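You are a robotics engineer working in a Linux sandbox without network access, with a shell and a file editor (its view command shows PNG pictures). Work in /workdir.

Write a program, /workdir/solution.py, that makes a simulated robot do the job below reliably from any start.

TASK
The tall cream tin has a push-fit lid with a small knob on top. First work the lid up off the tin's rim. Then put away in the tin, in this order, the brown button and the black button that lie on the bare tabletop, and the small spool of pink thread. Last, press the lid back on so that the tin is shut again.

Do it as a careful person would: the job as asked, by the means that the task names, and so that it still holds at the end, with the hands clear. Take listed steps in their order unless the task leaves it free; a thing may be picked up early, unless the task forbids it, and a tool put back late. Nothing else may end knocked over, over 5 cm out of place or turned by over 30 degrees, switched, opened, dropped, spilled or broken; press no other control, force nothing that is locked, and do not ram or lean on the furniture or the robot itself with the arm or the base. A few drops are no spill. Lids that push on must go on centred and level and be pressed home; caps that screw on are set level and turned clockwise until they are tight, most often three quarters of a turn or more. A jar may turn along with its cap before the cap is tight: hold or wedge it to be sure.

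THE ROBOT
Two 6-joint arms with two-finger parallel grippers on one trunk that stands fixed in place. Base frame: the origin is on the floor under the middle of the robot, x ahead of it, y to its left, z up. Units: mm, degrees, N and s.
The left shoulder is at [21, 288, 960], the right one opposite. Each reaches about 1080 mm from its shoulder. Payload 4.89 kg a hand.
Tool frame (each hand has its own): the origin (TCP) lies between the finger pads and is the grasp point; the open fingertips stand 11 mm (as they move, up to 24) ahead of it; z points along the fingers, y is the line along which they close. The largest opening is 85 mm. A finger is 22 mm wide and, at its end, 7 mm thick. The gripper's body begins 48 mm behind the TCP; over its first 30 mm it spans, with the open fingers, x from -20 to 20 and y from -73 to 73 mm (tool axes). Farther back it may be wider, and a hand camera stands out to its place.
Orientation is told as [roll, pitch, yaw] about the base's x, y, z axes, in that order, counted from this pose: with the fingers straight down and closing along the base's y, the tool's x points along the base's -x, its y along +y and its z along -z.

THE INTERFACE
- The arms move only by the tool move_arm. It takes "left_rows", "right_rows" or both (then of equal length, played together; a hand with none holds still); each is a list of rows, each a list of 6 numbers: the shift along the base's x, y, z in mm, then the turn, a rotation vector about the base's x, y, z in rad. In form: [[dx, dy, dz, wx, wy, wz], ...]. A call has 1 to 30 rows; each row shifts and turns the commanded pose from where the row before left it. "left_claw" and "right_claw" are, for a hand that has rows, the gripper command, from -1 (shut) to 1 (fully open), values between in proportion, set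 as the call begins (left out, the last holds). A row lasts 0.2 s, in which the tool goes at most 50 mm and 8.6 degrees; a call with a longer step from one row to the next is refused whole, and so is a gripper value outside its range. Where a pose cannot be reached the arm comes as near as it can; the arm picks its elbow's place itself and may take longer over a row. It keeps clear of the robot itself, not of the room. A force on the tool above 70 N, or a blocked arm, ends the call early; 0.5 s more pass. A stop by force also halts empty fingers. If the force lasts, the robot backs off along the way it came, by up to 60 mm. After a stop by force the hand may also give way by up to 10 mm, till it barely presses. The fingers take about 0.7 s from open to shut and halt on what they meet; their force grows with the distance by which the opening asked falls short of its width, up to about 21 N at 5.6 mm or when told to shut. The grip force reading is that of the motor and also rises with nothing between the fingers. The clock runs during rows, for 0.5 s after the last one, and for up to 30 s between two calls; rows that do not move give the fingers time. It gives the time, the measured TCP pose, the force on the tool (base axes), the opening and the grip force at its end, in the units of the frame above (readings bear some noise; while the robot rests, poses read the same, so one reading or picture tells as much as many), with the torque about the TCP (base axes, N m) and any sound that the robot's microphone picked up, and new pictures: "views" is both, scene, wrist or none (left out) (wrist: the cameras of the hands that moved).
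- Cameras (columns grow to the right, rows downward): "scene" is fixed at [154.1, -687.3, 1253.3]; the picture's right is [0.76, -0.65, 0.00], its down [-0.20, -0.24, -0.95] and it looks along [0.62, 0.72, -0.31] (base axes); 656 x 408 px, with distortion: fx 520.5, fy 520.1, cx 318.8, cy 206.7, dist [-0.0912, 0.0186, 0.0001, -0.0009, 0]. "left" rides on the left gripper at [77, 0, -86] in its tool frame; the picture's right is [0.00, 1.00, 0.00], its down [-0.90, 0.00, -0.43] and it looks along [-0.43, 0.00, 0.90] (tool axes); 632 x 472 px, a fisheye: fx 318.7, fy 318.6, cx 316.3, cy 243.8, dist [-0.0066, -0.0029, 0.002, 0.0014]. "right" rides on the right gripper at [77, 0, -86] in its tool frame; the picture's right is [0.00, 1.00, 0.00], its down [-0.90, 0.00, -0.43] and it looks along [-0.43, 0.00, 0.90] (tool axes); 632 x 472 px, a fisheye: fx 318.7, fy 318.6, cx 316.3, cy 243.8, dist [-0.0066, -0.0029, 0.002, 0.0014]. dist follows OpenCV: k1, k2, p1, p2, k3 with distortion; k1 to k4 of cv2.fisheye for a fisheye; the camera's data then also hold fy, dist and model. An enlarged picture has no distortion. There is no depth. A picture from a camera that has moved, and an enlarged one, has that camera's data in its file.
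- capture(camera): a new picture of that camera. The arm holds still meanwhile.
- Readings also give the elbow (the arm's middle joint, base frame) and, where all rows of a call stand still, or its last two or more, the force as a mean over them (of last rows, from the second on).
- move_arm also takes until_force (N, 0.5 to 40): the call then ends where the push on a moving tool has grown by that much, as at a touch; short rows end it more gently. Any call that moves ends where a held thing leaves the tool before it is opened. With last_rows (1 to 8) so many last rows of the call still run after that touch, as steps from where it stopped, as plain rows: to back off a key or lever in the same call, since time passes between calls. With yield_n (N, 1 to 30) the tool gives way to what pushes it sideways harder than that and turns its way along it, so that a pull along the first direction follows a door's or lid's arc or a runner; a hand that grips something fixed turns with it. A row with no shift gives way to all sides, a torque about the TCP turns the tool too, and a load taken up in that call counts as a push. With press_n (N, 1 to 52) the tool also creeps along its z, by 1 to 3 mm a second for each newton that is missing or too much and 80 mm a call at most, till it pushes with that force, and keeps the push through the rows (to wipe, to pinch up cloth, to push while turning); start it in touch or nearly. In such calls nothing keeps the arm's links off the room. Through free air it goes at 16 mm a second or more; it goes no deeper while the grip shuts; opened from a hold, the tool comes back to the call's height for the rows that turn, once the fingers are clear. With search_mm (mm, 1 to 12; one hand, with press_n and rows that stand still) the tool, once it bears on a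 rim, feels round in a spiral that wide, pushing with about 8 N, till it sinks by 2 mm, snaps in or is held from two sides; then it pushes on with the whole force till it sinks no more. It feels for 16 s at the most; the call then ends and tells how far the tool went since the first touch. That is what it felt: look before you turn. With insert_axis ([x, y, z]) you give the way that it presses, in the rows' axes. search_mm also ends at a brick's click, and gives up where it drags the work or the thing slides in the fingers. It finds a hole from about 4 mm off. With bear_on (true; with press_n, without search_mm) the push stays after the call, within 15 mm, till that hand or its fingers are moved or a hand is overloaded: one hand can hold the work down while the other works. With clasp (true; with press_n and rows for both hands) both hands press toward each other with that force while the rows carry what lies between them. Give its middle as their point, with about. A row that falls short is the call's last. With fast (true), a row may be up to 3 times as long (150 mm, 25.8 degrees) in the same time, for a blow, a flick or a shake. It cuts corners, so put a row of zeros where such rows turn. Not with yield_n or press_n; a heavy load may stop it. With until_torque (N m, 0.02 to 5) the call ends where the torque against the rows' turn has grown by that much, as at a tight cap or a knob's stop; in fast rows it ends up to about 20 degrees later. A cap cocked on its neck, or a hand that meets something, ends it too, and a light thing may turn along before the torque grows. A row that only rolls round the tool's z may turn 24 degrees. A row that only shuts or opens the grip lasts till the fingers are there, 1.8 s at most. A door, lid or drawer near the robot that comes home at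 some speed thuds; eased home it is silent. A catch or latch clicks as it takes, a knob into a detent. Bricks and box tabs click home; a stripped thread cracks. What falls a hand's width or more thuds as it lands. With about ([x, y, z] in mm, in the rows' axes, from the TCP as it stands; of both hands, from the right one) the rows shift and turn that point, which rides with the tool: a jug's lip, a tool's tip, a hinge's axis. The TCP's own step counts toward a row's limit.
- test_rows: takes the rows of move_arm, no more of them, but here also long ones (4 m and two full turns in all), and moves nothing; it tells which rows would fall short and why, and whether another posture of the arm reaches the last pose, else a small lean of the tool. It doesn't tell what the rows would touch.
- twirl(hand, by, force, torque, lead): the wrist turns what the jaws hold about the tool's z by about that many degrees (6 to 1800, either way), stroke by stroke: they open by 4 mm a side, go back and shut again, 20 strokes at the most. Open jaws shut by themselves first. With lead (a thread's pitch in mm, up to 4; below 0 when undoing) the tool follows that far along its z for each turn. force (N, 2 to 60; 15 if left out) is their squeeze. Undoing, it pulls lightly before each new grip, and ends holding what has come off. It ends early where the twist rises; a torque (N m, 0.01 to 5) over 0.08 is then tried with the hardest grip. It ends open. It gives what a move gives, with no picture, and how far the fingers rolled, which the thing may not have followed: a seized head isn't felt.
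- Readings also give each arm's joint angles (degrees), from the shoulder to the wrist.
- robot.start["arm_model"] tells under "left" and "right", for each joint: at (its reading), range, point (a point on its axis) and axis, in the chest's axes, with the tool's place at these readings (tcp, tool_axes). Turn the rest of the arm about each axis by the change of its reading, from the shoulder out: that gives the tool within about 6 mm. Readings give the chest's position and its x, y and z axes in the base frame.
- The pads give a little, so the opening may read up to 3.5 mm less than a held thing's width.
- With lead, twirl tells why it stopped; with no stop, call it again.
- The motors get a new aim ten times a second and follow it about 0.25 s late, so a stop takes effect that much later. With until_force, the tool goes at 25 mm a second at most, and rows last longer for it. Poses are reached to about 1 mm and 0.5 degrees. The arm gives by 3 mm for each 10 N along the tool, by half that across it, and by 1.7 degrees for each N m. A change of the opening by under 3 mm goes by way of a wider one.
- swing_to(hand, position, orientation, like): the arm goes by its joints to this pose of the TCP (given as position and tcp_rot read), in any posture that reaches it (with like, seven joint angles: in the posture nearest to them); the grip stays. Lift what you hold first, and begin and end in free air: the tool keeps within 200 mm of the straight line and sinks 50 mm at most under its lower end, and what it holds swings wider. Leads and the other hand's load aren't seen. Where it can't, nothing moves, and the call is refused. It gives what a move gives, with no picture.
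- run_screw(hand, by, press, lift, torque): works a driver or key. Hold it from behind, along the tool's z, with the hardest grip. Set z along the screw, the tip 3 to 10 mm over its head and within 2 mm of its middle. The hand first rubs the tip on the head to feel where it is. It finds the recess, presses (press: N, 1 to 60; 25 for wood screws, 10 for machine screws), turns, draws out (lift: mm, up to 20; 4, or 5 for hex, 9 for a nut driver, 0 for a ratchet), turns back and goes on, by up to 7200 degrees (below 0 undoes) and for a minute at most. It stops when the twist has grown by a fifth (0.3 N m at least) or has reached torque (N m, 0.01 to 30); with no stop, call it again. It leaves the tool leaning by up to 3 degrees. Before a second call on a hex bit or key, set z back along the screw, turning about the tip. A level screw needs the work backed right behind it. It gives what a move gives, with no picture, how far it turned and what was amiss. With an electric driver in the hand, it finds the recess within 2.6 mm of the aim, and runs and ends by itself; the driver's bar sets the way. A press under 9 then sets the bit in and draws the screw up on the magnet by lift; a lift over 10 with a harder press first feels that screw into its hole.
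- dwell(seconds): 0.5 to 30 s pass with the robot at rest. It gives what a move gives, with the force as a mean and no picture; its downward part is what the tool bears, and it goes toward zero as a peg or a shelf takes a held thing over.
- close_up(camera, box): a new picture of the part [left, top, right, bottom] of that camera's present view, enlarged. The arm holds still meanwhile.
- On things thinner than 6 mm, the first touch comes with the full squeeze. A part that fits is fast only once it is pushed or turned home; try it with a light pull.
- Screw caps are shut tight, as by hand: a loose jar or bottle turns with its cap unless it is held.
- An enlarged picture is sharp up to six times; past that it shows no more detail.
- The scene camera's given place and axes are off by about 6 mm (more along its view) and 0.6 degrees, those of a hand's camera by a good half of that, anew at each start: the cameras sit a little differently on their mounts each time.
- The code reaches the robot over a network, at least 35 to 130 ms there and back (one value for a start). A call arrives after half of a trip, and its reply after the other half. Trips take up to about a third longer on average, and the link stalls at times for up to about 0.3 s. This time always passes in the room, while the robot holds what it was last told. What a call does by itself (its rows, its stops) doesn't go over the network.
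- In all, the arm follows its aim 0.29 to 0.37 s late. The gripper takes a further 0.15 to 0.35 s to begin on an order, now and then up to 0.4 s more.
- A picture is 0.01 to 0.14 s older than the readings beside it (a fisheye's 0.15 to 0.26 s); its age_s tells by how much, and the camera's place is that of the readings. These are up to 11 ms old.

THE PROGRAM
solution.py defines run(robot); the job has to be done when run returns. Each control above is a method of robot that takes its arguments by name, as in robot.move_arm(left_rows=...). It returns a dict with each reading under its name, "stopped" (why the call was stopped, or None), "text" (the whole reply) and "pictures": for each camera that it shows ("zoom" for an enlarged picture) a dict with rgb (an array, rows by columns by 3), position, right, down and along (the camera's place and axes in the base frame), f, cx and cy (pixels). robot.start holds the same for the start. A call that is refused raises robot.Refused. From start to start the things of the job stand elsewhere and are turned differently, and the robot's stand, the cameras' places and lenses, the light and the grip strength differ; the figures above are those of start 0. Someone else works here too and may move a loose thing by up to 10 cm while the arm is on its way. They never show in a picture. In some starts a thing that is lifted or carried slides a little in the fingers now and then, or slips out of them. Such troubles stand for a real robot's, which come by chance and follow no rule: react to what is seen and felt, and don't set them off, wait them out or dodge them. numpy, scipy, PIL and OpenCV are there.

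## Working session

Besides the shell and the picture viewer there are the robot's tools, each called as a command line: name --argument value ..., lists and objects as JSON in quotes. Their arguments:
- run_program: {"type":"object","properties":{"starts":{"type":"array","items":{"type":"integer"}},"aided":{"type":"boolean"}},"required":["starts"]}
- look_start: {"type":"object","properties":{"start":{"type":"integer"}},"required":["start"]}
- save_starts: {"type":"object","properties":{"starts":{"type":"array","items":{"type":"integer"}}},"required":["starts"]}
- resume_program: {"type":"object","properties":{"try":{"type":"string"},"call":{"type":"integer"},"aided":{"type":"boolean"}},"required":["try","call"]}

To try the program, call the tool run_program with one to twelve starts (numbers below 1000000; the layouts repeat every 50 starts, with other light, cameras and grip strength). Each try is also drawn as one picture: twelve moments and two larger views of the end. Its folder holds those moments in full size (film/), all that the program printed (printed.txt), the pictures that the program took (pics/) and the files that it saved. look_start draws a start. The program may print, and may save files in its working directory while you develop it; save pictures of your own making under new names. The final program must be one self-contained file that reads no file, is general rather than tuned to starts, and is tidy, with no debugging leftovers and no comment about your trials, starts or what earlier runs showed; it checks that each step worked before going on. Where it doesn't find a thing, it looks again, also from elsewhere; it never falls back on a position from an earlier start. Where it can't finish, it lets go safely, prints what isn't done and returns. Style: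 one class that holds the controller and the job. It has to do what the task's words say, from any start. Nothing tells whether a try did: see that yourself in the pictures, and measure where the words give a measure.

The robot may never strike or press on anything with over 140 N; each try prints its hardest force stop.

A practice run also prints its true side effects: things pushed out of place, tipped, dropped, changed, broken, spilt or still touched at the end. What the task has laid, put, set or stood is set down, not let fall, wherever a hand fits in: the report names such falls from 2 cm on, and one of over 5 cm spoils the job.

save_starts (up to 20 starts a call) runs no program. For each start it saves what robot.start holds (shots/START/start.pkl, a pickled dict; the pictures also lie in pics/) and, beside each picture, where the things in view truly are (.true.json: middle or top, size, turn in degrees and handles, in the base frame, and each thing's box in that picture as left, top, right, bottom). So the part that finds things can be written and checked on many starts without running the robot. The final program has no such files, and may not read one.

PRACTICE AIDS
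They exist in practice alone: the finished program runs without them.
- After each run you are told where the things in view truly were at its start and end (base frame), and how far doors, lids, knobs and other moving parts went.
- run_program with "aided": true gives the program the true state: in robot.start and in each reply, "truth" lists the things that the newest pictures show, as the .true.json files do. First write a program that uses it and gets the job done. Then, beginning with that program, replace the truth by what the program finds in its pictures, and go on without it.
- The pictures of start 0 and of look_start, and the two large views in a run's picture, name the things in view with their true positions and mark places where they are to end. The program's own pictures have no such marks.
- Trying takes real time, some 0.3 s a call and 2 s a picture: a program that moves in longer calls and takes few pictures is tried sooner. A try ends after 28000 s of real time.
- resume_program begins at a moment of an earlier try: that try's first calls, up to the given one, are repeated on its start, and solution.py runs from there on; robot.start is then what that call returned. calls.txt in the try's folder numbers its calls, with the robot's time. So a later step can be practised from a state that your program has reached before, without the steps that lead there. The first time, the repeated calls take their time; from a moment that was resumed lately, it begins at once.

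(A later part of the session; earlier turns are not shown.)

```bash
cd /workdir; ls; wc -l dev/sol.py; sed -n 1,420p dev/sol.py
```

```text
__pycache__
dev
mk.sh
mont.py
pics
runs
shots
solution.py
start0
tools_list.py
view
1034 dev/sol.py
"""Open the tin, put two buttons and a spool into it, and press its lid back on.

Everything is found with the hand cameras. Lengths are in mm, angles in degrees, all in the base frame.
A hand's pose is (x, y, z, yaw, lean x, lean y); a thing's pose is (x, y, z, lean x, lean y).
"""
from types import SimpleNamespace

import cv2
import numpy as np
from scipy import ndimage
from scipy.optimize import least_squares, minimize
from scipy.spatial.transform import Rotation

# The robot.
SIDE = {"left": 1, "right": -1}
ARM_BASE = {"left": np.array([60.0, 420.0, 960.0]), "right": np.array([60.0, -420.0, 960.0])}
LONGEST_STRETCH = 803.0
DOWN = np.diag([-1.0, 1.0, -1.0])
CAMERA_PLACE = np.array([76.5, 0.0, -86.5])
CAMERA_AXES = Rotation.from_euler("xyz", [-25.5, 0, 90], degrees=True).as_matrix()

# The table and the things. A shape is a list of rings (radius, height).
TABLE = 760.0
WORK_MIDDLE, WORK_HALF = (860, -30), (270, 610)
RIM = TABLE + 135
LID_HOME = RIM - 14
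TRANSIT = RIM + 80
TIN = [(53, 0), (53, 135)]
MOUTH = [(52.2, 135)]
LID = [(56, 0.5), (55.4, 15), (53, 19.5), (48, 23), (11, 27)]
KNOB = [(9, 35.5), (10.7, 38), (10.6, 41), (9, 43.3)]
KNOB_MIDDLE, KNOB_TOP = 39.0, 44.0
BUTTON = [(10.2, 0.4), (10.8, 2), (10.2, 3.6)]
SPOOL = [(14, -21.5), (14, 21.5)]
SPOOL_PARTS = [[(14, -21.5), (14, -17)], [(13, -17), (13, 17)], [(14, 17), (14, 21.5)]]
SHAPES = {"tin": [TIN], "lid": [LID, KNOB], "spool": [SPOOL], "brown button": [BUTTON], "black button": [BUTTON]}
ORDER = ("brown button", "black button", "spool")


# ---------------------------------------------------------------- geometry

def ways(count):
    """Level unit vectors, evenly spread."""
    return direction(np.arange(count) * 360 / count)


def direction(angle):
    return np.stack([np.cos(np.radians(angle)), np.sin(np.radians(angle))], -1)


def distance(a, b):
    """The level distance between places or poses."""
    return np.linalg.norm(np.asarray(a)[..., :2] - np.asarray(b)[..., :2], axis=-1)


def raised(pose, by):
    return pose + by * np.eye(np.shape(pose)[-1])[2]


def leaning(lean):
    """The rotation that swings a downward axis toward (lean x, lean y)."""
    return Rotation.from_rotvec(np.asarray(lean) @ [[0, -1.0, 0], [1, 0, 0]], degrees=True)


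def alike(a, b):
    """Whether two poses of a thing are about the same."""
    return distance(a, b) < 15 and abs(leaning(a[3:]).apply([0, 0, 1]) @ leaning(b[3:]).apply([0, 0, 1])) > 0.96


def tool_axes(pose):
    spin = Rotation.from_rotvec(pose[..., 3:4] * [0, 0, 1], degrees=True)
    return (leaning(pose[..., 4:]) * spin).as_matrix() @ DOWN


def hand_pose(point, yaw, tilt, offset=(0, 0, 0)):
    """The poses, tilted about the closing line, that bring an offset in the tool frame to a point."""
    yaw, tilt, _ = np.broadcast_arrays(yaw, tilt, np.asarray(point)[..., 0])
    pose = np.concatenate([np.zeros(yaw.shape + (3,)), yaw[..., None], tilt[..., None] * direction(yaw)], -1)
    pose[..., :3] = point - (tool_axes(pose) @ np.asarray(offset, float)[..., None])[..., 0]
    return pose


def heading(hand, point):
    """The bearing of a point from an arm's base."""
    way = np.asarray(point)[..., :2] - ARM_BASE[hand][:2]
    return np.degrees(np.arctan2(way[..., 1], way[..., 0]))


def in_reach(hand, pose):
    """Whether the upper arm and the forearm span the way to the wrist in these poses."""
    along = tool_axes(pose)[..., 2]
    wrist = pose[..., :3] - 242 * along
    swing = heading(hand, wrist) + SIDE[hand] * np.degrees(np.arcsin(134 / distance(wrist, ARM_BASE[hand])))
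    across = direction(swing + 90) @ np.eye(2, 3)
    link = np.cross(along, across)
    link *= 100 / np.linalg.norm(link, axis=-1, keepdims=True)
    return np.linalg.norm(wrist - link + SIDE[hand] * 134 * across - ARM_BASE[hand], axis=-1) <= LONGEST_STRETCH


def leant_to_reach(hand, poses):
    """These poses, with the hand leaning outward as far as each one needs."""
    poses = np.array(poses, float)
    for _ in range(80):
        short = ~in_reach(hand, poses)
        if not short.any():
            break
        poses[..., 4:] += 0.5 * short[..., None] * direction(heading(hand, poses))
    return poses


def tip_reach(width):
    """How far the fingertips stand ahead of the TCP at this opening."""
    return np.sqrt(57.5 ** 2 - (0.485 * (width - 10)) ** 2) - 33.4


def pad_point(width, tilt, over):
    """The middle, in the tool frame, of a level line across the pads, so far over their lowest corner."""
    sine, cosine = np.sin(np.radians(abs(tilt))), np.cos(np.radians(tilt))
    inward = np.clip((over - 0.8) / (2 * sine + 1e-9), 3, 11)
    return np.stack([np.sign(tilt) * (11 - inward), 0 * tilt, tip_reach(width) - (over - inward * sine) / cosine], -1)


def hand_balls(width):
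    """The hand as rows of (x, y, z, radius) in the tool frame; the last six are its body and camera."""
    tip, half = tip_reach(width), width / 2
    balls = [(x, half + 3.5, tip - back, 4) for x in (-7.5, 0, 7.5) for back in (4, 12, 20, 28)]
    balls += [(x, half + 9, tip - back, 5) for x in (-7, 7) for back in (17, 24, 31)]
    balls += [(x, half + 8, tip - 38, 9) for x in (-4, 4)] + [(x, 7, -58, 10) for x in (-10, 10)]
    joints = [(half + 12, tip - 44), (half + 26, tip - 51), (56 + width / 12, -64 - width / 3.6)]
    for start, end in zip(joints, joints[1:]):
        balls += [(x, y, z, 9) for x in (-5, 5) for y, z in np.linspace(start, end, 5)]
    balls += [(x, y, z, 10) for x in (-10, 10) for y, z in np.linspace((half + 4, tip - 50), (16, -62), 4)]
    balls += [(x, -y, z, radius) for x, y, z, radius in balls]
    balls += [(0, 0, z, 45) for z in (-110, -135, -160, -190)] + [(50, 0, -100, 24), (80, 0, -94, 26)]
    return np.array(balls, float)


def carried(balls, pose):
    """Where the centres of balls on a hand are, in each of some poses."""
    return pose[..., None, :3] + balls[:, :3] @ np.swapaxes(tool_axes(pose), -1, -2)


def body_points(shape, pose, count=72):
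    """Points on the rings of a shape in this pose."""
    points = np.vstack([np.c_[radius * ways(count), np.full(count, height)] for radius, height in shape])
    return leaning(pose[3:]).apply(points) + pose[:3]


def level_grid(middle, half, step, height):
    """Points on a level patch, as an array of rows by columns by 3."""
    xs, ys = (np.arange(m - h, m + h, step) for m, h in zip(middle[:2], np.broadcast_to(half, 2)))
    return np.stack(np.broadcast_arrays(xs[:, None], ys, float(height)), -1)


# ---------------------------------------------------------------- pictures

def lens_view(shot, mount, place=np.zeros(3), axes=np.eye(3)):
    """A shot as a view. mount is how far the camera sits off its given place (x, y, z, roll)."""
    picture = shot.picture
    roll = Rotation.from_euler("z", mount[3], degrees=True).as_matrix()
    return SimpleNamespace(rgb=picture["rgb"].astype(np.float32), eye=place + axes @ (CAMERA_PLACE + mount[:3]),
                           axes=axes @ CAMERA_AXES @ roll, focal=np.array([picture["f"], picture["fy"]]),
                           centre=np.array([picture["cx"], picture["cy"]]), dist=picture["dist"])


def room_view(shot, mount):
    """A shot as a view in the base frame, with the hand and the lens's rim blanked out."""
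    view = lens_view(shot, mount, shot.pose[:3], tool_axes(shot.pose))
    balls = hand_balls(shot.width)[:-6]
    centres = carried(balls, shot.pose)
    sizes = 1.1 * (balls[:, 3] + 1) * view.focal[0] / np.linalg.norm(centres - view.eye, axis=1) + 1
    for pixel, size in zip(project(view, centres), sizes):
        cv2.circle(view.rgb, (int(pixel[0]), int(pixel[1])), int(size), [np.nan] * 3, -1)
    rows, columns = np.indices(view.rgb.shape[:2])
    right, down = (columns - view.centre[0]) / view.focal[0], (rows - view.centre[1]) / view.focal[1]
    view.rgb[(np.hypot(right, down) > 1.05) | (down > 0.52)] = np.nan
    return view


def project(view, points):
    """The pixels at which a fisheye view shows these points."""
    local = (points - view.eye) @ view.axes
    aside = np.hypot(local[..., 0], local[..., 1]) + 1e-9
    angle = np.arctan2(aside, local[..., 2])
    bent = angle * np.polyval([*view.dist[::-1], 1], np.minimum(angle, 1.6) ** 2)
    return local[..., :2] * (bent / aside)[..., None] * view.focal + view.centre


def sample(view, points):
    """The colours that a view shows at an array of points; NaN where they are hidden."""
    pixels = project(view, points).astype(np.float32)
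    return cv2.remap(view.rgb, pixels, None, cv2.INTER_LINEAR, borderValue=[np.nan] * 3)


def fill_hull(image, pixels, value):
    cv2.fillConvexPoly(image, cv2.convexHull(np.round(pixels * 16).astype(np.int32)), value, shift=4)


def without(view, things):
    """A copy of a view in which these things (poses by name) are blanked out."""
    rgb = view.rgb.copy()
    for name, pose in things.items():
        for shape in SHAPES[name]:
            grown = [(radius + 2, height) for radius, height in shape]
            fill_hull(rgb, project(view, body_points(grown, pose)), [np.nan] * 3)
    return SimpleNamespace(**{**vars(view), "rgb": rgb})


def facing(views, point):
    """Those views that show a point from well above it, nearest first."""
    views = [view for view in views if distance(view.eye, point) < 1.5 * (view.eye[2] - point[2])
             and np.isfinite(sample(view, level_grid(point, 12, 4, point[2]))).mean() > 0.5]
    return sorted(views, key=lambda view: np.linalg.norm(view.eye - point[:3]))


def darkness(rgb):
    return -np.log(rgb.mean(-1) + 10)


def warmth(rgb):
    return np.log((rgb[..., 0] + 6) / (rgb[..., 2] + 6))


def pinkness(rgb):
    red, green, blue = np.moveaxis(np.log(rgb + 6), -1, 0)
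    return np.minimum(red - green, 2 * (blue - green) + 0.4)


def mean_of(maps):
    """The mean of several views' maps, over those views that show each place."""
    return np.nansum(maps, 0) / np.maximum(np.isfinite(maps).sum(0), 1)


def find_discs(views, grid, quality, inner, outer, least):
    """Places on a grid where a quality of the colour is higher on an inner ring than on an outer, best first."""
    step = grid[0, 1, 1] - grid[0, 0, 1]
    maps = []
    for view in views:
        layer = quality(sample(view, grid))
        rings = [[cv2.warpAffine(layer, np.c_[np.eye(2), radius * way / step], layer.shape[::-1], borderValue=np.nan)
                  for way in ways(16)] for radius in (inner, outer)]
        drops = np.sort(np.subtract(*rings), 0)
        seen = np.isfinite(drops).sum(0)
        weakest = np.take_along_axis(drops, 3 * seen[None] // 8, 0)[0]
        maps.append(np.where(seen > 8, np.maximum(weakest, 0), np.nan))
    support = np.minimum(np.isfinite(maps).sum(0) + 1, 4) / min(len(views) + 1, 4)
    score = ndimage.gaussian_filter(mean_of(maps) * support, 1)
    peak = (score == ndimage.maximum_filter(score, 11)) & (score > least)
    find_discs.s = np.sort(score[peak])[::-1]
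    return grid[peak][np.argsort(-score[peak])][:8]


def fit_outline(view, shape, pose, slack=(50, 50, 0.01, 0.01, 0.01), reach=6):
    """Fit a round body to the edges in a view; slack tells how free each figure of its pose is.

    Returns the pose, and the share of the outline in view that lies on an edge.
    """
    outward, start = ways(72), np.array(pose, float)
    height = start[2] + shape[0][1]
    pixel = np.linalg.norm(view.eye - [*start[:2], height]) / view.focal[0]
    along = np.arange(-reach - 4 * pixel, reach + 4 * pixel, pixel / 3)

    def outline(pose):
        rays = body_points(shape, pose) - view.eye
        flat = view.eye[:2] + rays[:, :2] * (height - view.eye[2]) / rays[:, 2:]
        return flat[np.argmax(flat @ outward.T, 0)]

    def edges(points):
        line = points[:, None] + along[:, None] * outward[:, None]
        rgb = np.log(sample(view, np.dstack([line, np.full(line.shape[:2], height)])) + 40)
        slope = np.linalg.norm(ndimage.gaussian_filter1d(rgb, 1.5, 1, order=1, truncate=2.5), axis=-1)
        return np.nan_to_num(slope), np.isfinite(slope[:, abs(along) < 2 * pixel]).all(1)

    def misses(figures):
        pose, blur = figures[:5], figures[5]
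        return np.r_[((outline(pose) * outward).sum(1) - found)[sharp] / pixel + blur, (pose - start) / slack, blur]

    pose, rows = start.copy(), np.arange(len(outward))
    shifts = level_grid([0, 0], reach, pixel / 1.5, 0)[..., :2].reshape(-1, 2)
    shifts = shifts[np.linalg.norm(shifts, axis=1) < reach]
    votes = np.sqrt(edges(outline(pose))[0])[rows, np.searchsorted(along, shifts @ outward.T)].sum(1)
    pose[:2] += shifts[np.argmax(votes)]
    for window in (4 * pixel, 2.5 * pixel):
        points = outline(pose)
        slope, seen = edges(points)
        best = np.argmax(slope * (abs(along) < window), 1).clip(1, len(along) - 2)
        before, top, after = (slope[rows, best + i] for i in (-1, 0, 1))
        sharp = seen & (top > 0.005) & (top >= before) & (top > after)
        offset = along[best] + pixel / 6 * (before - after) / np.minimum(before + after - 2 * top, -1e-9)
        found = (points * outward).sum(1) + offset
        fit = least_squares(misses, np.r_[pose, 0], loss="soft_l1", f_scale=0.4, x_scale=np.minimum([*slack, 1], 1))
        pose = fit.x[:5]
    return pose, (abs(fit.fun[:-6]) < 1.2).sum() / max(seen.sum(), 30)


def rate_lid(view, place):
    """Fit the lid's knob near a place. Returns the lid's pose, and how much the rest looks like the lid."""
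    pose, share = fit_outline(view, KNOB, np.r_[place[:2], place[2] - KNOB_MIDDLE, 0, 0])
    rgb = sample(view, np.array([body_points([ring], pose) for ring in [(5, 44), (8, 43), (24, 26), (33, 25), (42, 24)]]))
    knob, dome = (part[np.isfinite(part[..., 0])] for part in (rgb[:2], rgb[2:]))
    if len(knob) < 40 or len(dome) < 60:
        return pose, 0
    dark, warm = darkness(dome), warmth(dome)
    plain = np.mean((abs(dark - np.median(dark)) < 0.3) & (abs(warm - np.median(warm)) < 0.1))
    signs = [share / 0.7, plain / 0.5, (fit_outline(view, LID, pose, reach=3)[1] / 0.6) ** 2,
             (np.median(warmth(knob)) - np.median(warm)) / 0.4]
    return pose, np.clip(signs, 0, 1).prod()


def rate_button(view, place, table):
    """Fit a button near a place. Returns its pose, how much it is like one on bare table, and how brown it is."""
    pose, share = fit_outline(view, BUTTON, np.r_[place[:2], TABLE, 0, 0])
    rings = np.array([body_points([ring], pose, 32) for ring in [(7, 3), (9, 3), (13.5, 2), (19, 0), (25, 0), (31, 0)]])
    rgb = np.where(look_up(table, table.edge, rings)[..., None] > 4, sample(view, rings), np.nan)
    dark, warm = darkness(rgb), warmth(rgb)
    if np.isfinite(dark[1] - dark[2]).sum() < 12 or np.isnan(dark[3:]).all():
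        return pose, 0, 0
    inner, around = np.fmax(dark[0], dark[1]), dark[3:][np.isfinite(dark[3:])]
    plain = np.percentile(around, 30)
    step, depth = np.nanmedian(inner - dark[2]), np.nanmedian(inner) - plain
    score = share * np.mean(abs(around - plain) < 0.35) * np.clip(step / max(0.9 * depth, 0.6), 0, 1) ** 2
    return pose, score, np.nanmedian(warm[:2]) - np.nanmedian(warm[3:])


def fit_spool(views, middle):
    """Fit the spool, standing or lying, to the pink and wood colours round a place.

    Returns its pose and how well it matches, up to 1.
    """
    crops = []
    for view in views:
        corner = project(view, middle) - 70
        rgb = cv2.warpAffine(view.rgb, np.c_[np.eye(2), -corner], (140, 140), borderValue=[np.nan] * 3)
        glare = rgb[..., 1] > 244
        table = np.nanpercentile(rgb, 70, (0, 1)) + 1
        rgb = rgb * table.mean() / table
        pink = np.clip((pinkness(rgb) - 0.17) * 10, np.where(glare, -0.15, -1), 1)
        yellow = (rgb[..., 0] - rgb[..., 2]) / 12
        wood = np.clip(yellow - np.where(glare, 0.7, 1.7), np.where(glare, -0.15, -1), 1)
        gains = [0 * pink, np.minimum(wood, 0.5 - pink), pink, -np.maximum(pink, (yellow - 3).clip(0, 0.7))]
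        crops.append((view, corner, np.nan_to_num(gains)))

    def match(pose):
        parts = [body_points(part, pose, 16) for part in SPOOL_PARTS]
        halo = body_points([(21, -28), (21, 28)], pose, 12)
        gain, weight = np.zeros(4), np.ones(4)
        for view, corner, gains in crops:
            labels = np.zeros((140, 140), np.uint8)
            fill_hull(labels, project(view, halo) - corner, 3)
            above = leaning(pose[3:]).apply([0, 0, 1]) @ (view.eye - pose[:3])
            for index in (0, 1, 2) if above > 17 else (2, 1, 0) if above < -17 else (1, 0, 2):
                fill_hull(labels, project(view, parts[index]) - corner, 1 + index % 2)
            values = np.take_along_axis(gains, labels[None], 0).ravel()
            gain += np.bincount(labels.ravel(), values, 4)
            weight += np.bincount(labels.ravel(), 0.3 + 0.7 * abs(values), 4)
        return gain, weight

    def pose_of(figures, lying):
        return np.r_[figures[:2], TABLE + (14 if lying else 21.5), 90 * lying * direction(4 * figures[2])]

    fits = []
    for lying, turn in [(False, 0), (True, 0), (True, 11), (True, 22), (True, 34)]:
        simplex = np.r_[middle[:2], turn] + np.vstack([np.zeros(3), 5 * np.eye(3)])
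        fit = minimize(lambda figures: -match(pose_of(figures, lying))[0].sum(), simplex[0], method="Nelder-Mead",
                       options={"initial_simplex": simplex, "xatol": 0.4, "fatol": 10, "maxfev": 90})
        fits.append((fit.fun, pose_of(fit.x, lying)))
    pose = min(fits, key=lambda fit: fit[0])[1]
    gain, weight = match(pose)
    return pose, (gain.sum() + np.minimum(gain[1:], 0).sum()) / weight[1:3].sum()


def finger_edges(width):
    """Points on those edges of the fingertips that a hand camera sees, and the way out from each."""
    tip, half = tip_reach(width) - 3.9, width / 2
    edges = []
    for side in (-1, 1):
        edges += [(11, side * (half + y), tip, 1, 0, 1) for y in (1.3, 2.5, 3.7, 4.9)]
        edges += [(x, side * (half - 0.65), tip, 0, -side, 0) for x in (-5, -2, 1, 4)]
        edges += [(-11, side * (half + 0.3), tip - back, 0, -side, 0) for back in (8, 13, 18, 23)]
        edges += [(11, side * (half + 6.75), tip - back, 0, side, 0) for back in (2, 4, 6)]
    return np.hsplit(np.array(edges, float), 2)


def fit_mount(shots):
    """How a hand camera sits on its mount, from the dark fingertips in its shots."""
    models = [finger_edges(shot.width) for shot in shots]
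    trials = np.stack(np.meshgrid(*[np.arange(-15, 15.1)] * 3), -1).reshape(-1, 1, 3)
    contrast = 0
    for shot, (points, out) in zip(shots, models):
        view = lens_view(shot, np.zeros(4))
        step = sample(view, points + 0.8 * out - trials) - sample(view, points - 0.8 * out - trials)
        contrast = contrast + np.nan_to_num(step).mean((1, 2))

    def misses(mount):
        return np.concatenate([((project(lens_view(shot, mount), points) - edge) * way).sum(1)
                               for shot, points, edge, way in found] + [mount / [20, 20, 20, 1]])

    mount = np.r_[trials[np.argmax(contrast), 0], 0]
    for reach in (1.8, 1.0):
        along, found = np.linspace(-reach, reach, 31), []
        for shot, (points, out) in zip(shots, models):
            view = lens_view(shot, mount)
            grey = sample(view, points[:, None] + along[:, None] * out[:, None]).mean(-1)
            weight = np.maximum(np.gradient(grey, axis=1), 0) ** 2 + 1e-9
            edge = project(view, points + (weight @ along / weight.sum(1))[:, None] * out)
            way = project(view, points + 0.1 * out) - project(view, points)
            clear = grey[:, -1] - grey[:, 0] > 50
            found.append((shot, points[clear], edge[clear], (way / np.linalg.norm(way, axis=1)[:, None])[clear]))
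        mount = least_squares(misses, mount, loss="cauchy", f_scale=0.5).x
    return mount


def map_table(views):
    """How far each place of the work area is from the table's edge and from what else is on it."""
    grid, bright, unlike = level_grid(WORK_MIDDLE, WORK_HALF, 3, TABLE), [], []
    for view in views:
        rgb = ndimage.gaussian_filter(sample(view, grid), (0.7, 0.7, 0), truncate=2)
        dark, warm = darkness(rgb), warmth(rgb)
        shade = dark - np.nanpercentile(dark, 15)
        rough = np.hypot(*np.gradient(dark)) + np.hypot(*np.gradient(warm))
```

```bash
cd /workdir; sed -n 420,760p dev/sol.py
```

```text
        rough = np.hypot(*np.gradient(dark)) + np.hypot(*np.gradient(warm))
        tint = abs(warm - np.median(warm[shade < 0.3]))
        bright.append(np.exp(-shade))
        unlike.append(np.where(np.isnan(rough), np.nan, (rough > 0.15) | (tint > 0.28) | (shade > 2)))
    labels, sizes = patches(ndimage.binary_opening(mean_of(bright) > 0.65, iterations=3))
    table = np.zeros(labels.shape, np.uint8)
    fill_hull(table, np.argwhere(labels == np.argmax(sizes))[:, ::-1], 1)
    labels, sizes = patches((mean_of(unlike) > 0.5) & ndimage.binary_erosion(table, iterations=4))
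    return SimpleNamespace(grid=grid, edge=3 * ndimage.distance_transform_edt(np.pad(table, 1))[1:-1, 1:-1],
                           clutter=3 * ndimage.distance_transform_edt(sizes[labels] < 110))


def patches(mask):
    """The connected patches of a mask: each cell's label, and each label's size."""
    labels = ndimage.label(mask)[0]
    return labels, np.bincount(labels.ravel(), mask.ravel())


def look_up(table, layer, points):
    """A layer of the table's map at these points."""
    cells = np.round((np.asarray(points)[..., :2] - table.grid[0, 0, :2]) / 3).astype(int)
    cells = cells.clip(0, np.subtract(layer.shape, 1))
    return layer[cells[..., 0], cells[..., 1]]


# ---------------------------------------------------------------- the job

class TinJob:
    """Drives both arms through the job."""

    def __init__(self, robot):
        self.robot = robot
        self.reading = robot.start
        self.mounts = {}
        self.table = None
        self.at = {}
        self.load = None
        self.to_do = ["take the lid off", *(f"put the {name} into the tin" for name in ORDER), "press the lid on"]

    def run(self):
        try:
            self.survey()
            self.open_tin()
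            self.to_do.pop(0)
            for name in ORDER:
                self.put_away(name)
                self.to_do.pop(0)
            self.shut_tin()
            self.to_do.pop(0)
        except (RuntimeError, self.robot.Refused) as trouble:
            print(f"Stopped: {trouble}. Not done: {'; '.join(self.to_do)}.")
            self.let_go()
        for hand in SIDE:
            self.rest(hand)
        if not self.to_do:
            print("Done: both buttons and the spool are in the tin, and its lid is pressed home.")

    # Moving

    def pose(self, hand):
        """The hand's measured pose."""
        place = np.array(self.reading[f"{hand}_position"], float)
        turn = Rotation.from_euler("xyz", self.reading[f"{hand}_tcp_rot"], degrees=True)
        along = turn.apply([0, 0, -1])
        aside = np.linalg.norm(along[:2]) + 1e-9
        lean = along[:2] / aside * np.degrees(np.arctan2(aside, -along[2]))
        yaw, bearing = (leaning(lean).inv() * turn).as_rotvec(degrees=True)[2], heading(hand, place)
        return np.r_[place, (yaw - bearing + 180) % 360 - 180 + bearing, lean]

    def width(self, hand):
        return self.reading[f"{hand}_width"]

    def play(self, hand, rows, width=None, **options):
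        """Play rows on one hand. False if they were cut short."""
        if width is not None:
            options[f"{hand}_claw"] = float(np.clip(width / 42.5 - 1, -1, 1))
        for first in range(0, len(rows), 30):
            self.reading = self.robot.move_arm(**{f"{hand}_rows": rows[first:first + 30].tolist()}, **options)
            if self.reading["stopped"]:
                return False
        return True

    def move(self, hand, goal, step=40, width=None, **options):
        """Go straight to a pose, by so many mm a row. False if the hand was stopped on the way."""
        start = self.pose(hand)
        count = int(np.linalg.norm(goal[:3] - start[:3]) / step) + 1
        while True:
            poses = np.vstack([start, leant_to_reach(hand, np.linspace(start, goal, count + 1)[1:])])
            axes = tool_axes(poses)
            turns = Rotation.from_matrix(axes[1:] @ np.swapaxes(axes[:-1], 1, 2)).as_rotvec()
            if np.degrees(np.linalg.norm(turns, axis=1)).max() < 8 or count > 80:
                return self.play(hand, np.c_[np.diff(poses[:, :3], axis=0), turns], width, **options)
            count += 1

    def settle(self, hand, goal, within):
        """Go to a pose, and correct what is left till the hand is so close to it."""
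        for _ in range(6):
            if not self.move(hand, goal, step=15):
                return False
            if distance(self.pose(hand), goal) < within:
                break
        return True

    def rise(self, hand, height=TRANSIT, step=30):
        pose = self.pose(hand)
        return pose[2] > height - 3 or self.move(hand, raised(pose, height - pose[2]), step)

    def travel(self, hand, goal, width=None):
        """Take an empty hand over everything to a pose, with the other arm out of the way."""
        self.rest("left" if hand == "right" else "right")
        if not (self.rise(hand) and self.move(hand, goal, width=width)):
            raise RuntimeError(f"the {hand} arm was stopped on its way")

    def rest(self, hand):
        goal = hand_pose([470, SIDE[hand] * 480, 1130], 0, 0)
        if distance(self.pose(hand), goal) > 30:
            self.rise(hand)
            self.move(hand, goal, step=45)

    def touch(self, hand, goal, force=3):
        """Go slowly toward a pose. True if the hand met something on the way."""
        return not self.move(hand, goal, step=4, until_force=force)

    def grip(self, hand, width):
        self.play(hand, np.zeros((4, 6)), width)

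    def holds(self):
        """Whether the load is still between the fingers."""
        if self.load and self.width(self.load.hand) < self.load.width - 3:
            self.grip(self.load.hand, 0)
            self.load.width = self.width(self.load.hand)
            if self.load.width < 2:
                self.load = None
        return self.load is not None

    # Seeing

    def shoot(self, hand):
        self.play(hand, np.zeros((1, 6)))
        picture = self.robot.capture(camera=hand)["pictures"][hand]
        return SimpleNamespace(picture=picture, pose=self.pose(hand), width=self.width(hand))

    def look(self, hand):
        return room_view(self.shoot(hand), self.mounts[hand])

    def sweep(self):
        """Views of the whole work area from both hands. The first sweep also calibrates their cameras."""
        views = []
        for hand, side in SIDE.items():
            shots = []
            for x, y, z, tilt, width in [(800, 320, 1070, -6, 85), (790, 290, 1110, 20, 85),
                                         (790, 90, 1110, 20, 30), (800, 110, 1070, -6, 30)]:
                self.travel(hand, hand_pose([x, side * y, z], 0, tilt), width)
                shots.append(self.shoot(hand))
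            if hand not in self.mounts:
                self.mounts[hand] = fit_mount(shots)
            views += [room_view(shot, self.mounts[hand]) for shot in shots]
        return views

    def look_round(self, place, aside=0):
        """Views of a place from two sides, by the nearer hand."""
        hand, views = min(SIDE, key=lambda hand: distance(place, ARM_BASE[hand])), []
        bearing = heading(hand, place)
        for side in (-1, 1):
            spot = place[:2] - aside * direction(bearing + 90 * side)
            way = spot - ARM_BASE[hand][:2]
            spot = ARM_BASE[hand][:2] + way * min(1, 930 / np.linalg.norm(way))
            self.travel(hand, hand_pose([*spot, TRANSIT + 30], bearing + 60 * side, 0), 85)
            views.append(self.look(hand))
        return views

    def look_into_tin(self, hand):
        """A view from right over the tin."""
        tin = self.at["tin"]
        self.travel(hand, hand_pose([*tin[:2], TRANSIT + 75], heading(hand, tin) + 100 * SIDE[hand], 0, CAMERA_PLACE), 85)
        return self.look(hand)

    def spot(self, name, views, middle=WORK_MIDDLE, half=WORK_HALF):
        """Look for a thing in these views round a place, and note its pose. False if it isn't seen."""
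        others = {other: pose for other, pose in self.at.items() if other[-5:] != name[-5:]}
        if name == "tin":
            pose = self.spot_mouth(views, middle, half)
        elif name == "lid":
            pose = self.spot_lid(views, middle, half)
        elif name == "spool":
            pose = self.spot_spool([without(view, others) for view in views], middle, half)
        else:
            pose = self.spot_button(name, [without(view, others) for view in views], middle, half)
        if pose is None:
            return False
        self.at[name] = pose
        if name == "lid" and pose[2] > LID_HOME - 3:
            self.at["tin"] = np.r_[pose[:2], TABLE, 0, 0]
        return True

    @staticmethod
    def agreed_fit(views, shape, place, least, **options):
        """The pose of a round body near a place, if its outline fits in most of the nearest views."""
        pose = np.r_[place[:2], place[2] - shape[0][1], 0, 0]
        fits = [fit_outline(view, shape, pose, **options) for view in facing(views, place)[:3]]
        good = [pose for pose, share in fits if share > least]
        return np.mean(good, 0) if 2 * len(good) >= max(len(fits), 1) else None

    def spot_mouth(self, views, middle, half):
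        for place in find_discs(views, level_grid(middle, np.add(half, 60), 2.5, RIM), darkness, 46, 60, 0.1):
            pose = self.agreed_fit(views, MOUTH, place, 0.6, reach=10)
            if pose is not None:
                return pose
        return None

    def spot_lid(self, views, middle, half):
        last = self.at.get("lid")
        for foot in (LID_HOME, TABLE) if last is None else (LID_HOME if last[2] > LID_HOME - 3 else TABLE,):
            for place in find_discs(views, level_grid(middle, half, 2, foot + KNOB_MIDDLE), warmth, 6, 18, 0.08):
                pose = self.agreed_fit(views, KNOB, raised(place, KNOB[0][1] - KNOB_MIDDLE), 0.5)
                if pose is None:
                    continue
                dome = np.array([body_points([(radius, 25)], pose) for radius in (24, 32, 40)])
                plain = [np.nanmean(abs(np.diff(darkness(sample(view, dome)))) < 0.1) for view in facing(views, place)[:3]]
                rim = [fit_outline(view, LID, pose, reach=4)[1] for view in facing(views, place)[:3]]
                if np.mean(plain) > 0.55 and np.mean(rim) > 0.25:
                    return pose
        return None

    def spot_spool(self, views, middle, half):
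        last = self.at.get("spool")
        places = [] if last is None else [last[:3]]
        places += [*find_discs(views, level_grid(middle, half, 2, TABLE + 16), pinkness, 5, 30, 0.04)[:3],
                   *raised(find_discs(views, level_grid(middle, half, 2, TABLE + 43), warmth, 9, 22, 0.1)[:3], -22)]
        for place in places:
            near = facing(views, place)[:3]
            if near:
                pose, match = fit_spool(near, place)
                known = last is not None and distance(pose, last) < 10
                crowded = self.table is not None and look_up(self.table, self.table.clutter, pose) < 25
                if match > (0.2 if known else 0.5 if crowded else 0.25 if len(near) > 1 else 0.42):
                    return pose
        return None

    def spot_button(self, name, views, middle, half):
        found = []
        for place in find_discs(views, level_grid(middle, half, 2, TABLE + 2), darkness, 8, 16, 0.15):
            ratings = [rate_button(view, place, self.table) for view in facing(views, place)[:3]]
            if ratings:
                poses, scores, tints = (np.array(values) for values in zip(*ratings))
                pose, hue = np.median(poses, 0), (tints.max() - 0.42) * (1 if name == "brown button" else -1)
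                known = [other for other in self.at if distance(pose, self.at[other]) < 8]
                trust = 0.25 if name in known else -0.3 if known else 0
                found.append((np.median(scores) + 4 * min(hue, 0) + trust, pose))
        score, pose = max(found, key=lambda entry: entry[0], default=(0, None))
        return pose if score > 0.62 else None

    def recheck(self, hand, name):
        """Take a look, and update this thing and those round the hand. False if the thing isn't seen."""
        views, seen = [self.look(hand)], []
        for other in [other for other in SHAPES if other in self.at]:
            covered = other == "tin" and self.lid_on()
            if not covered and distance(self.at[other], self.pose(hand)) < 230:
                if self.spot(other, views, self.at[other], 125):
                    seen.append(other)
        return name in seen

    def lid_on(self):
        return "lid" in self.at and self.at["lid"][2] > LID_HOME - 3

    def search(self, name, near=None):
        """Find a thing anew: round a likely place, then all over the table, then behind the tin."""
        last = self.at.pop(name, None)
        near = last if near is None else near
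        looks = [lambda: self.look_round(near)] * (near is not None) + [self.sweep]
        looks += [lambda: self.look_round(self.at["tin"], 130)] * ("tin" in self.at)
        looks += [lambda y=y: self.look_round(np.array([WORK_MIDDLE[0], y]), 60) for y in (300, 0, -300)]
        for look in looks:
            views = look()
            if "tin" in self.at and name != "lid" and not self.lid_on():
                self.spot("tin", views, self.at["tin"], 125)
            if self.spot(name, views):
                return
        raise RuntimeError(f"the {name} is nowhere to be seen")

    def survey(self):
        """Find the things, and map the table round them."""
        views = self.sweep()
        for names in (("lid", "spool"), ORDER[:2]):
            for name in names:
                if not self.spot(name, views):
                    self.search(name)
            self.table = map_table([without(view, self.at) for view in views])

    # Planning

    def gaps(self, poses, balls, skip=None):
        """How far balls on a hand keep from the things and from the clutter, in each of these poses."""
        centres = carried(balls, poses)

        def gap(aside, top):
            return (np.hypot(np.maximum(aside, 0), np.maximum(centres[..., 2] - top, 0)) - balls[:, 3]).min(-1)

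        things = [np.full(len(poses), 100.0)]
        for name, pose in self.at.items():
            for shape in SHAPES[name] * (name != skip):
                points = body_points(shape, pose, 12)
                things.append(gap(distance(centres, pose) - distance(points, pose).max(), points[:, 2].max()))
        return np.min(things, 0), gap(look_up(self.table, self.table.clutter, centres), TABLE + 80)

    def tilt_over_tin(self, hand):
        """The least tilt with which a hand reaches over the tin, with a load that clears the rim."""
        tilts = np.arange(0, 46.0)
        tin = self.at["tin"]
        fine = in_reach(hand, hand_pose([*tin[:2], RIM + 62], heading(hand, tin), tilts, pad_point(21, tilts, 10.5)))
        return tilts[np.argmax(fine)] if fine.any() else 90

    def tin_hand(self):
        return min(SIDE, key=lambda hand: self.tilt_over_tin(hand) + distance(self.at["tin"], ARM_BASE[hand]) / 1000)

    def serves_tin(self, hand):
        return hand == self.tin_hand() or self.tilt_over_tin(hand) <= 20

    def holds_on(self, name):
        """The ways to hold a thing: (height on it, height over the fingers' lowest corner, width, opening, yaw)."""
        pose = self.at[name]
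        if name == "lid":
            return [(KNOB_MIDDLE, 10.5, 21, 48, None)]
        if name != "spool":
            return [(3, 2.6, 22, 40, None)]
        if not pose[3:].any():
            return [(41, 19, 28, 48, None)]
        axis = np.degrees(np.arctan2(pose[4], pose[3]))
        return [(14, 11, 27, 48, axis), (14, 11, 43, 62, axis + 90)]

    def plan_grasp(self, name, hands=tuple(SIDE)):
        """The best way to pick a thing up: in reach, clear of the rest, and as upright as may be."""
        pose, plans = self.at[name], []
        foot = pose[2] if name == "lid" else TABLE
        for hand in hands:
            bearing = heading(hand, pose)
            tilts = np.arange(self.tilt_over_tin(hand) if name == "lid" else -30, 33.0, 2)
            for height, over, width, opening, yaw in self.holds_on(name) * bool(len(tilts)):
                turns = np.arange(-150, 151, 10) if yaw is None else (yaw - bearing + np.array([180, 0])) % 360 - 180
                turn, tilt = (values.ravel() for values in np.meshgrid(turns, tilts))
                offsets = pad_point(width, tilt, over)
```

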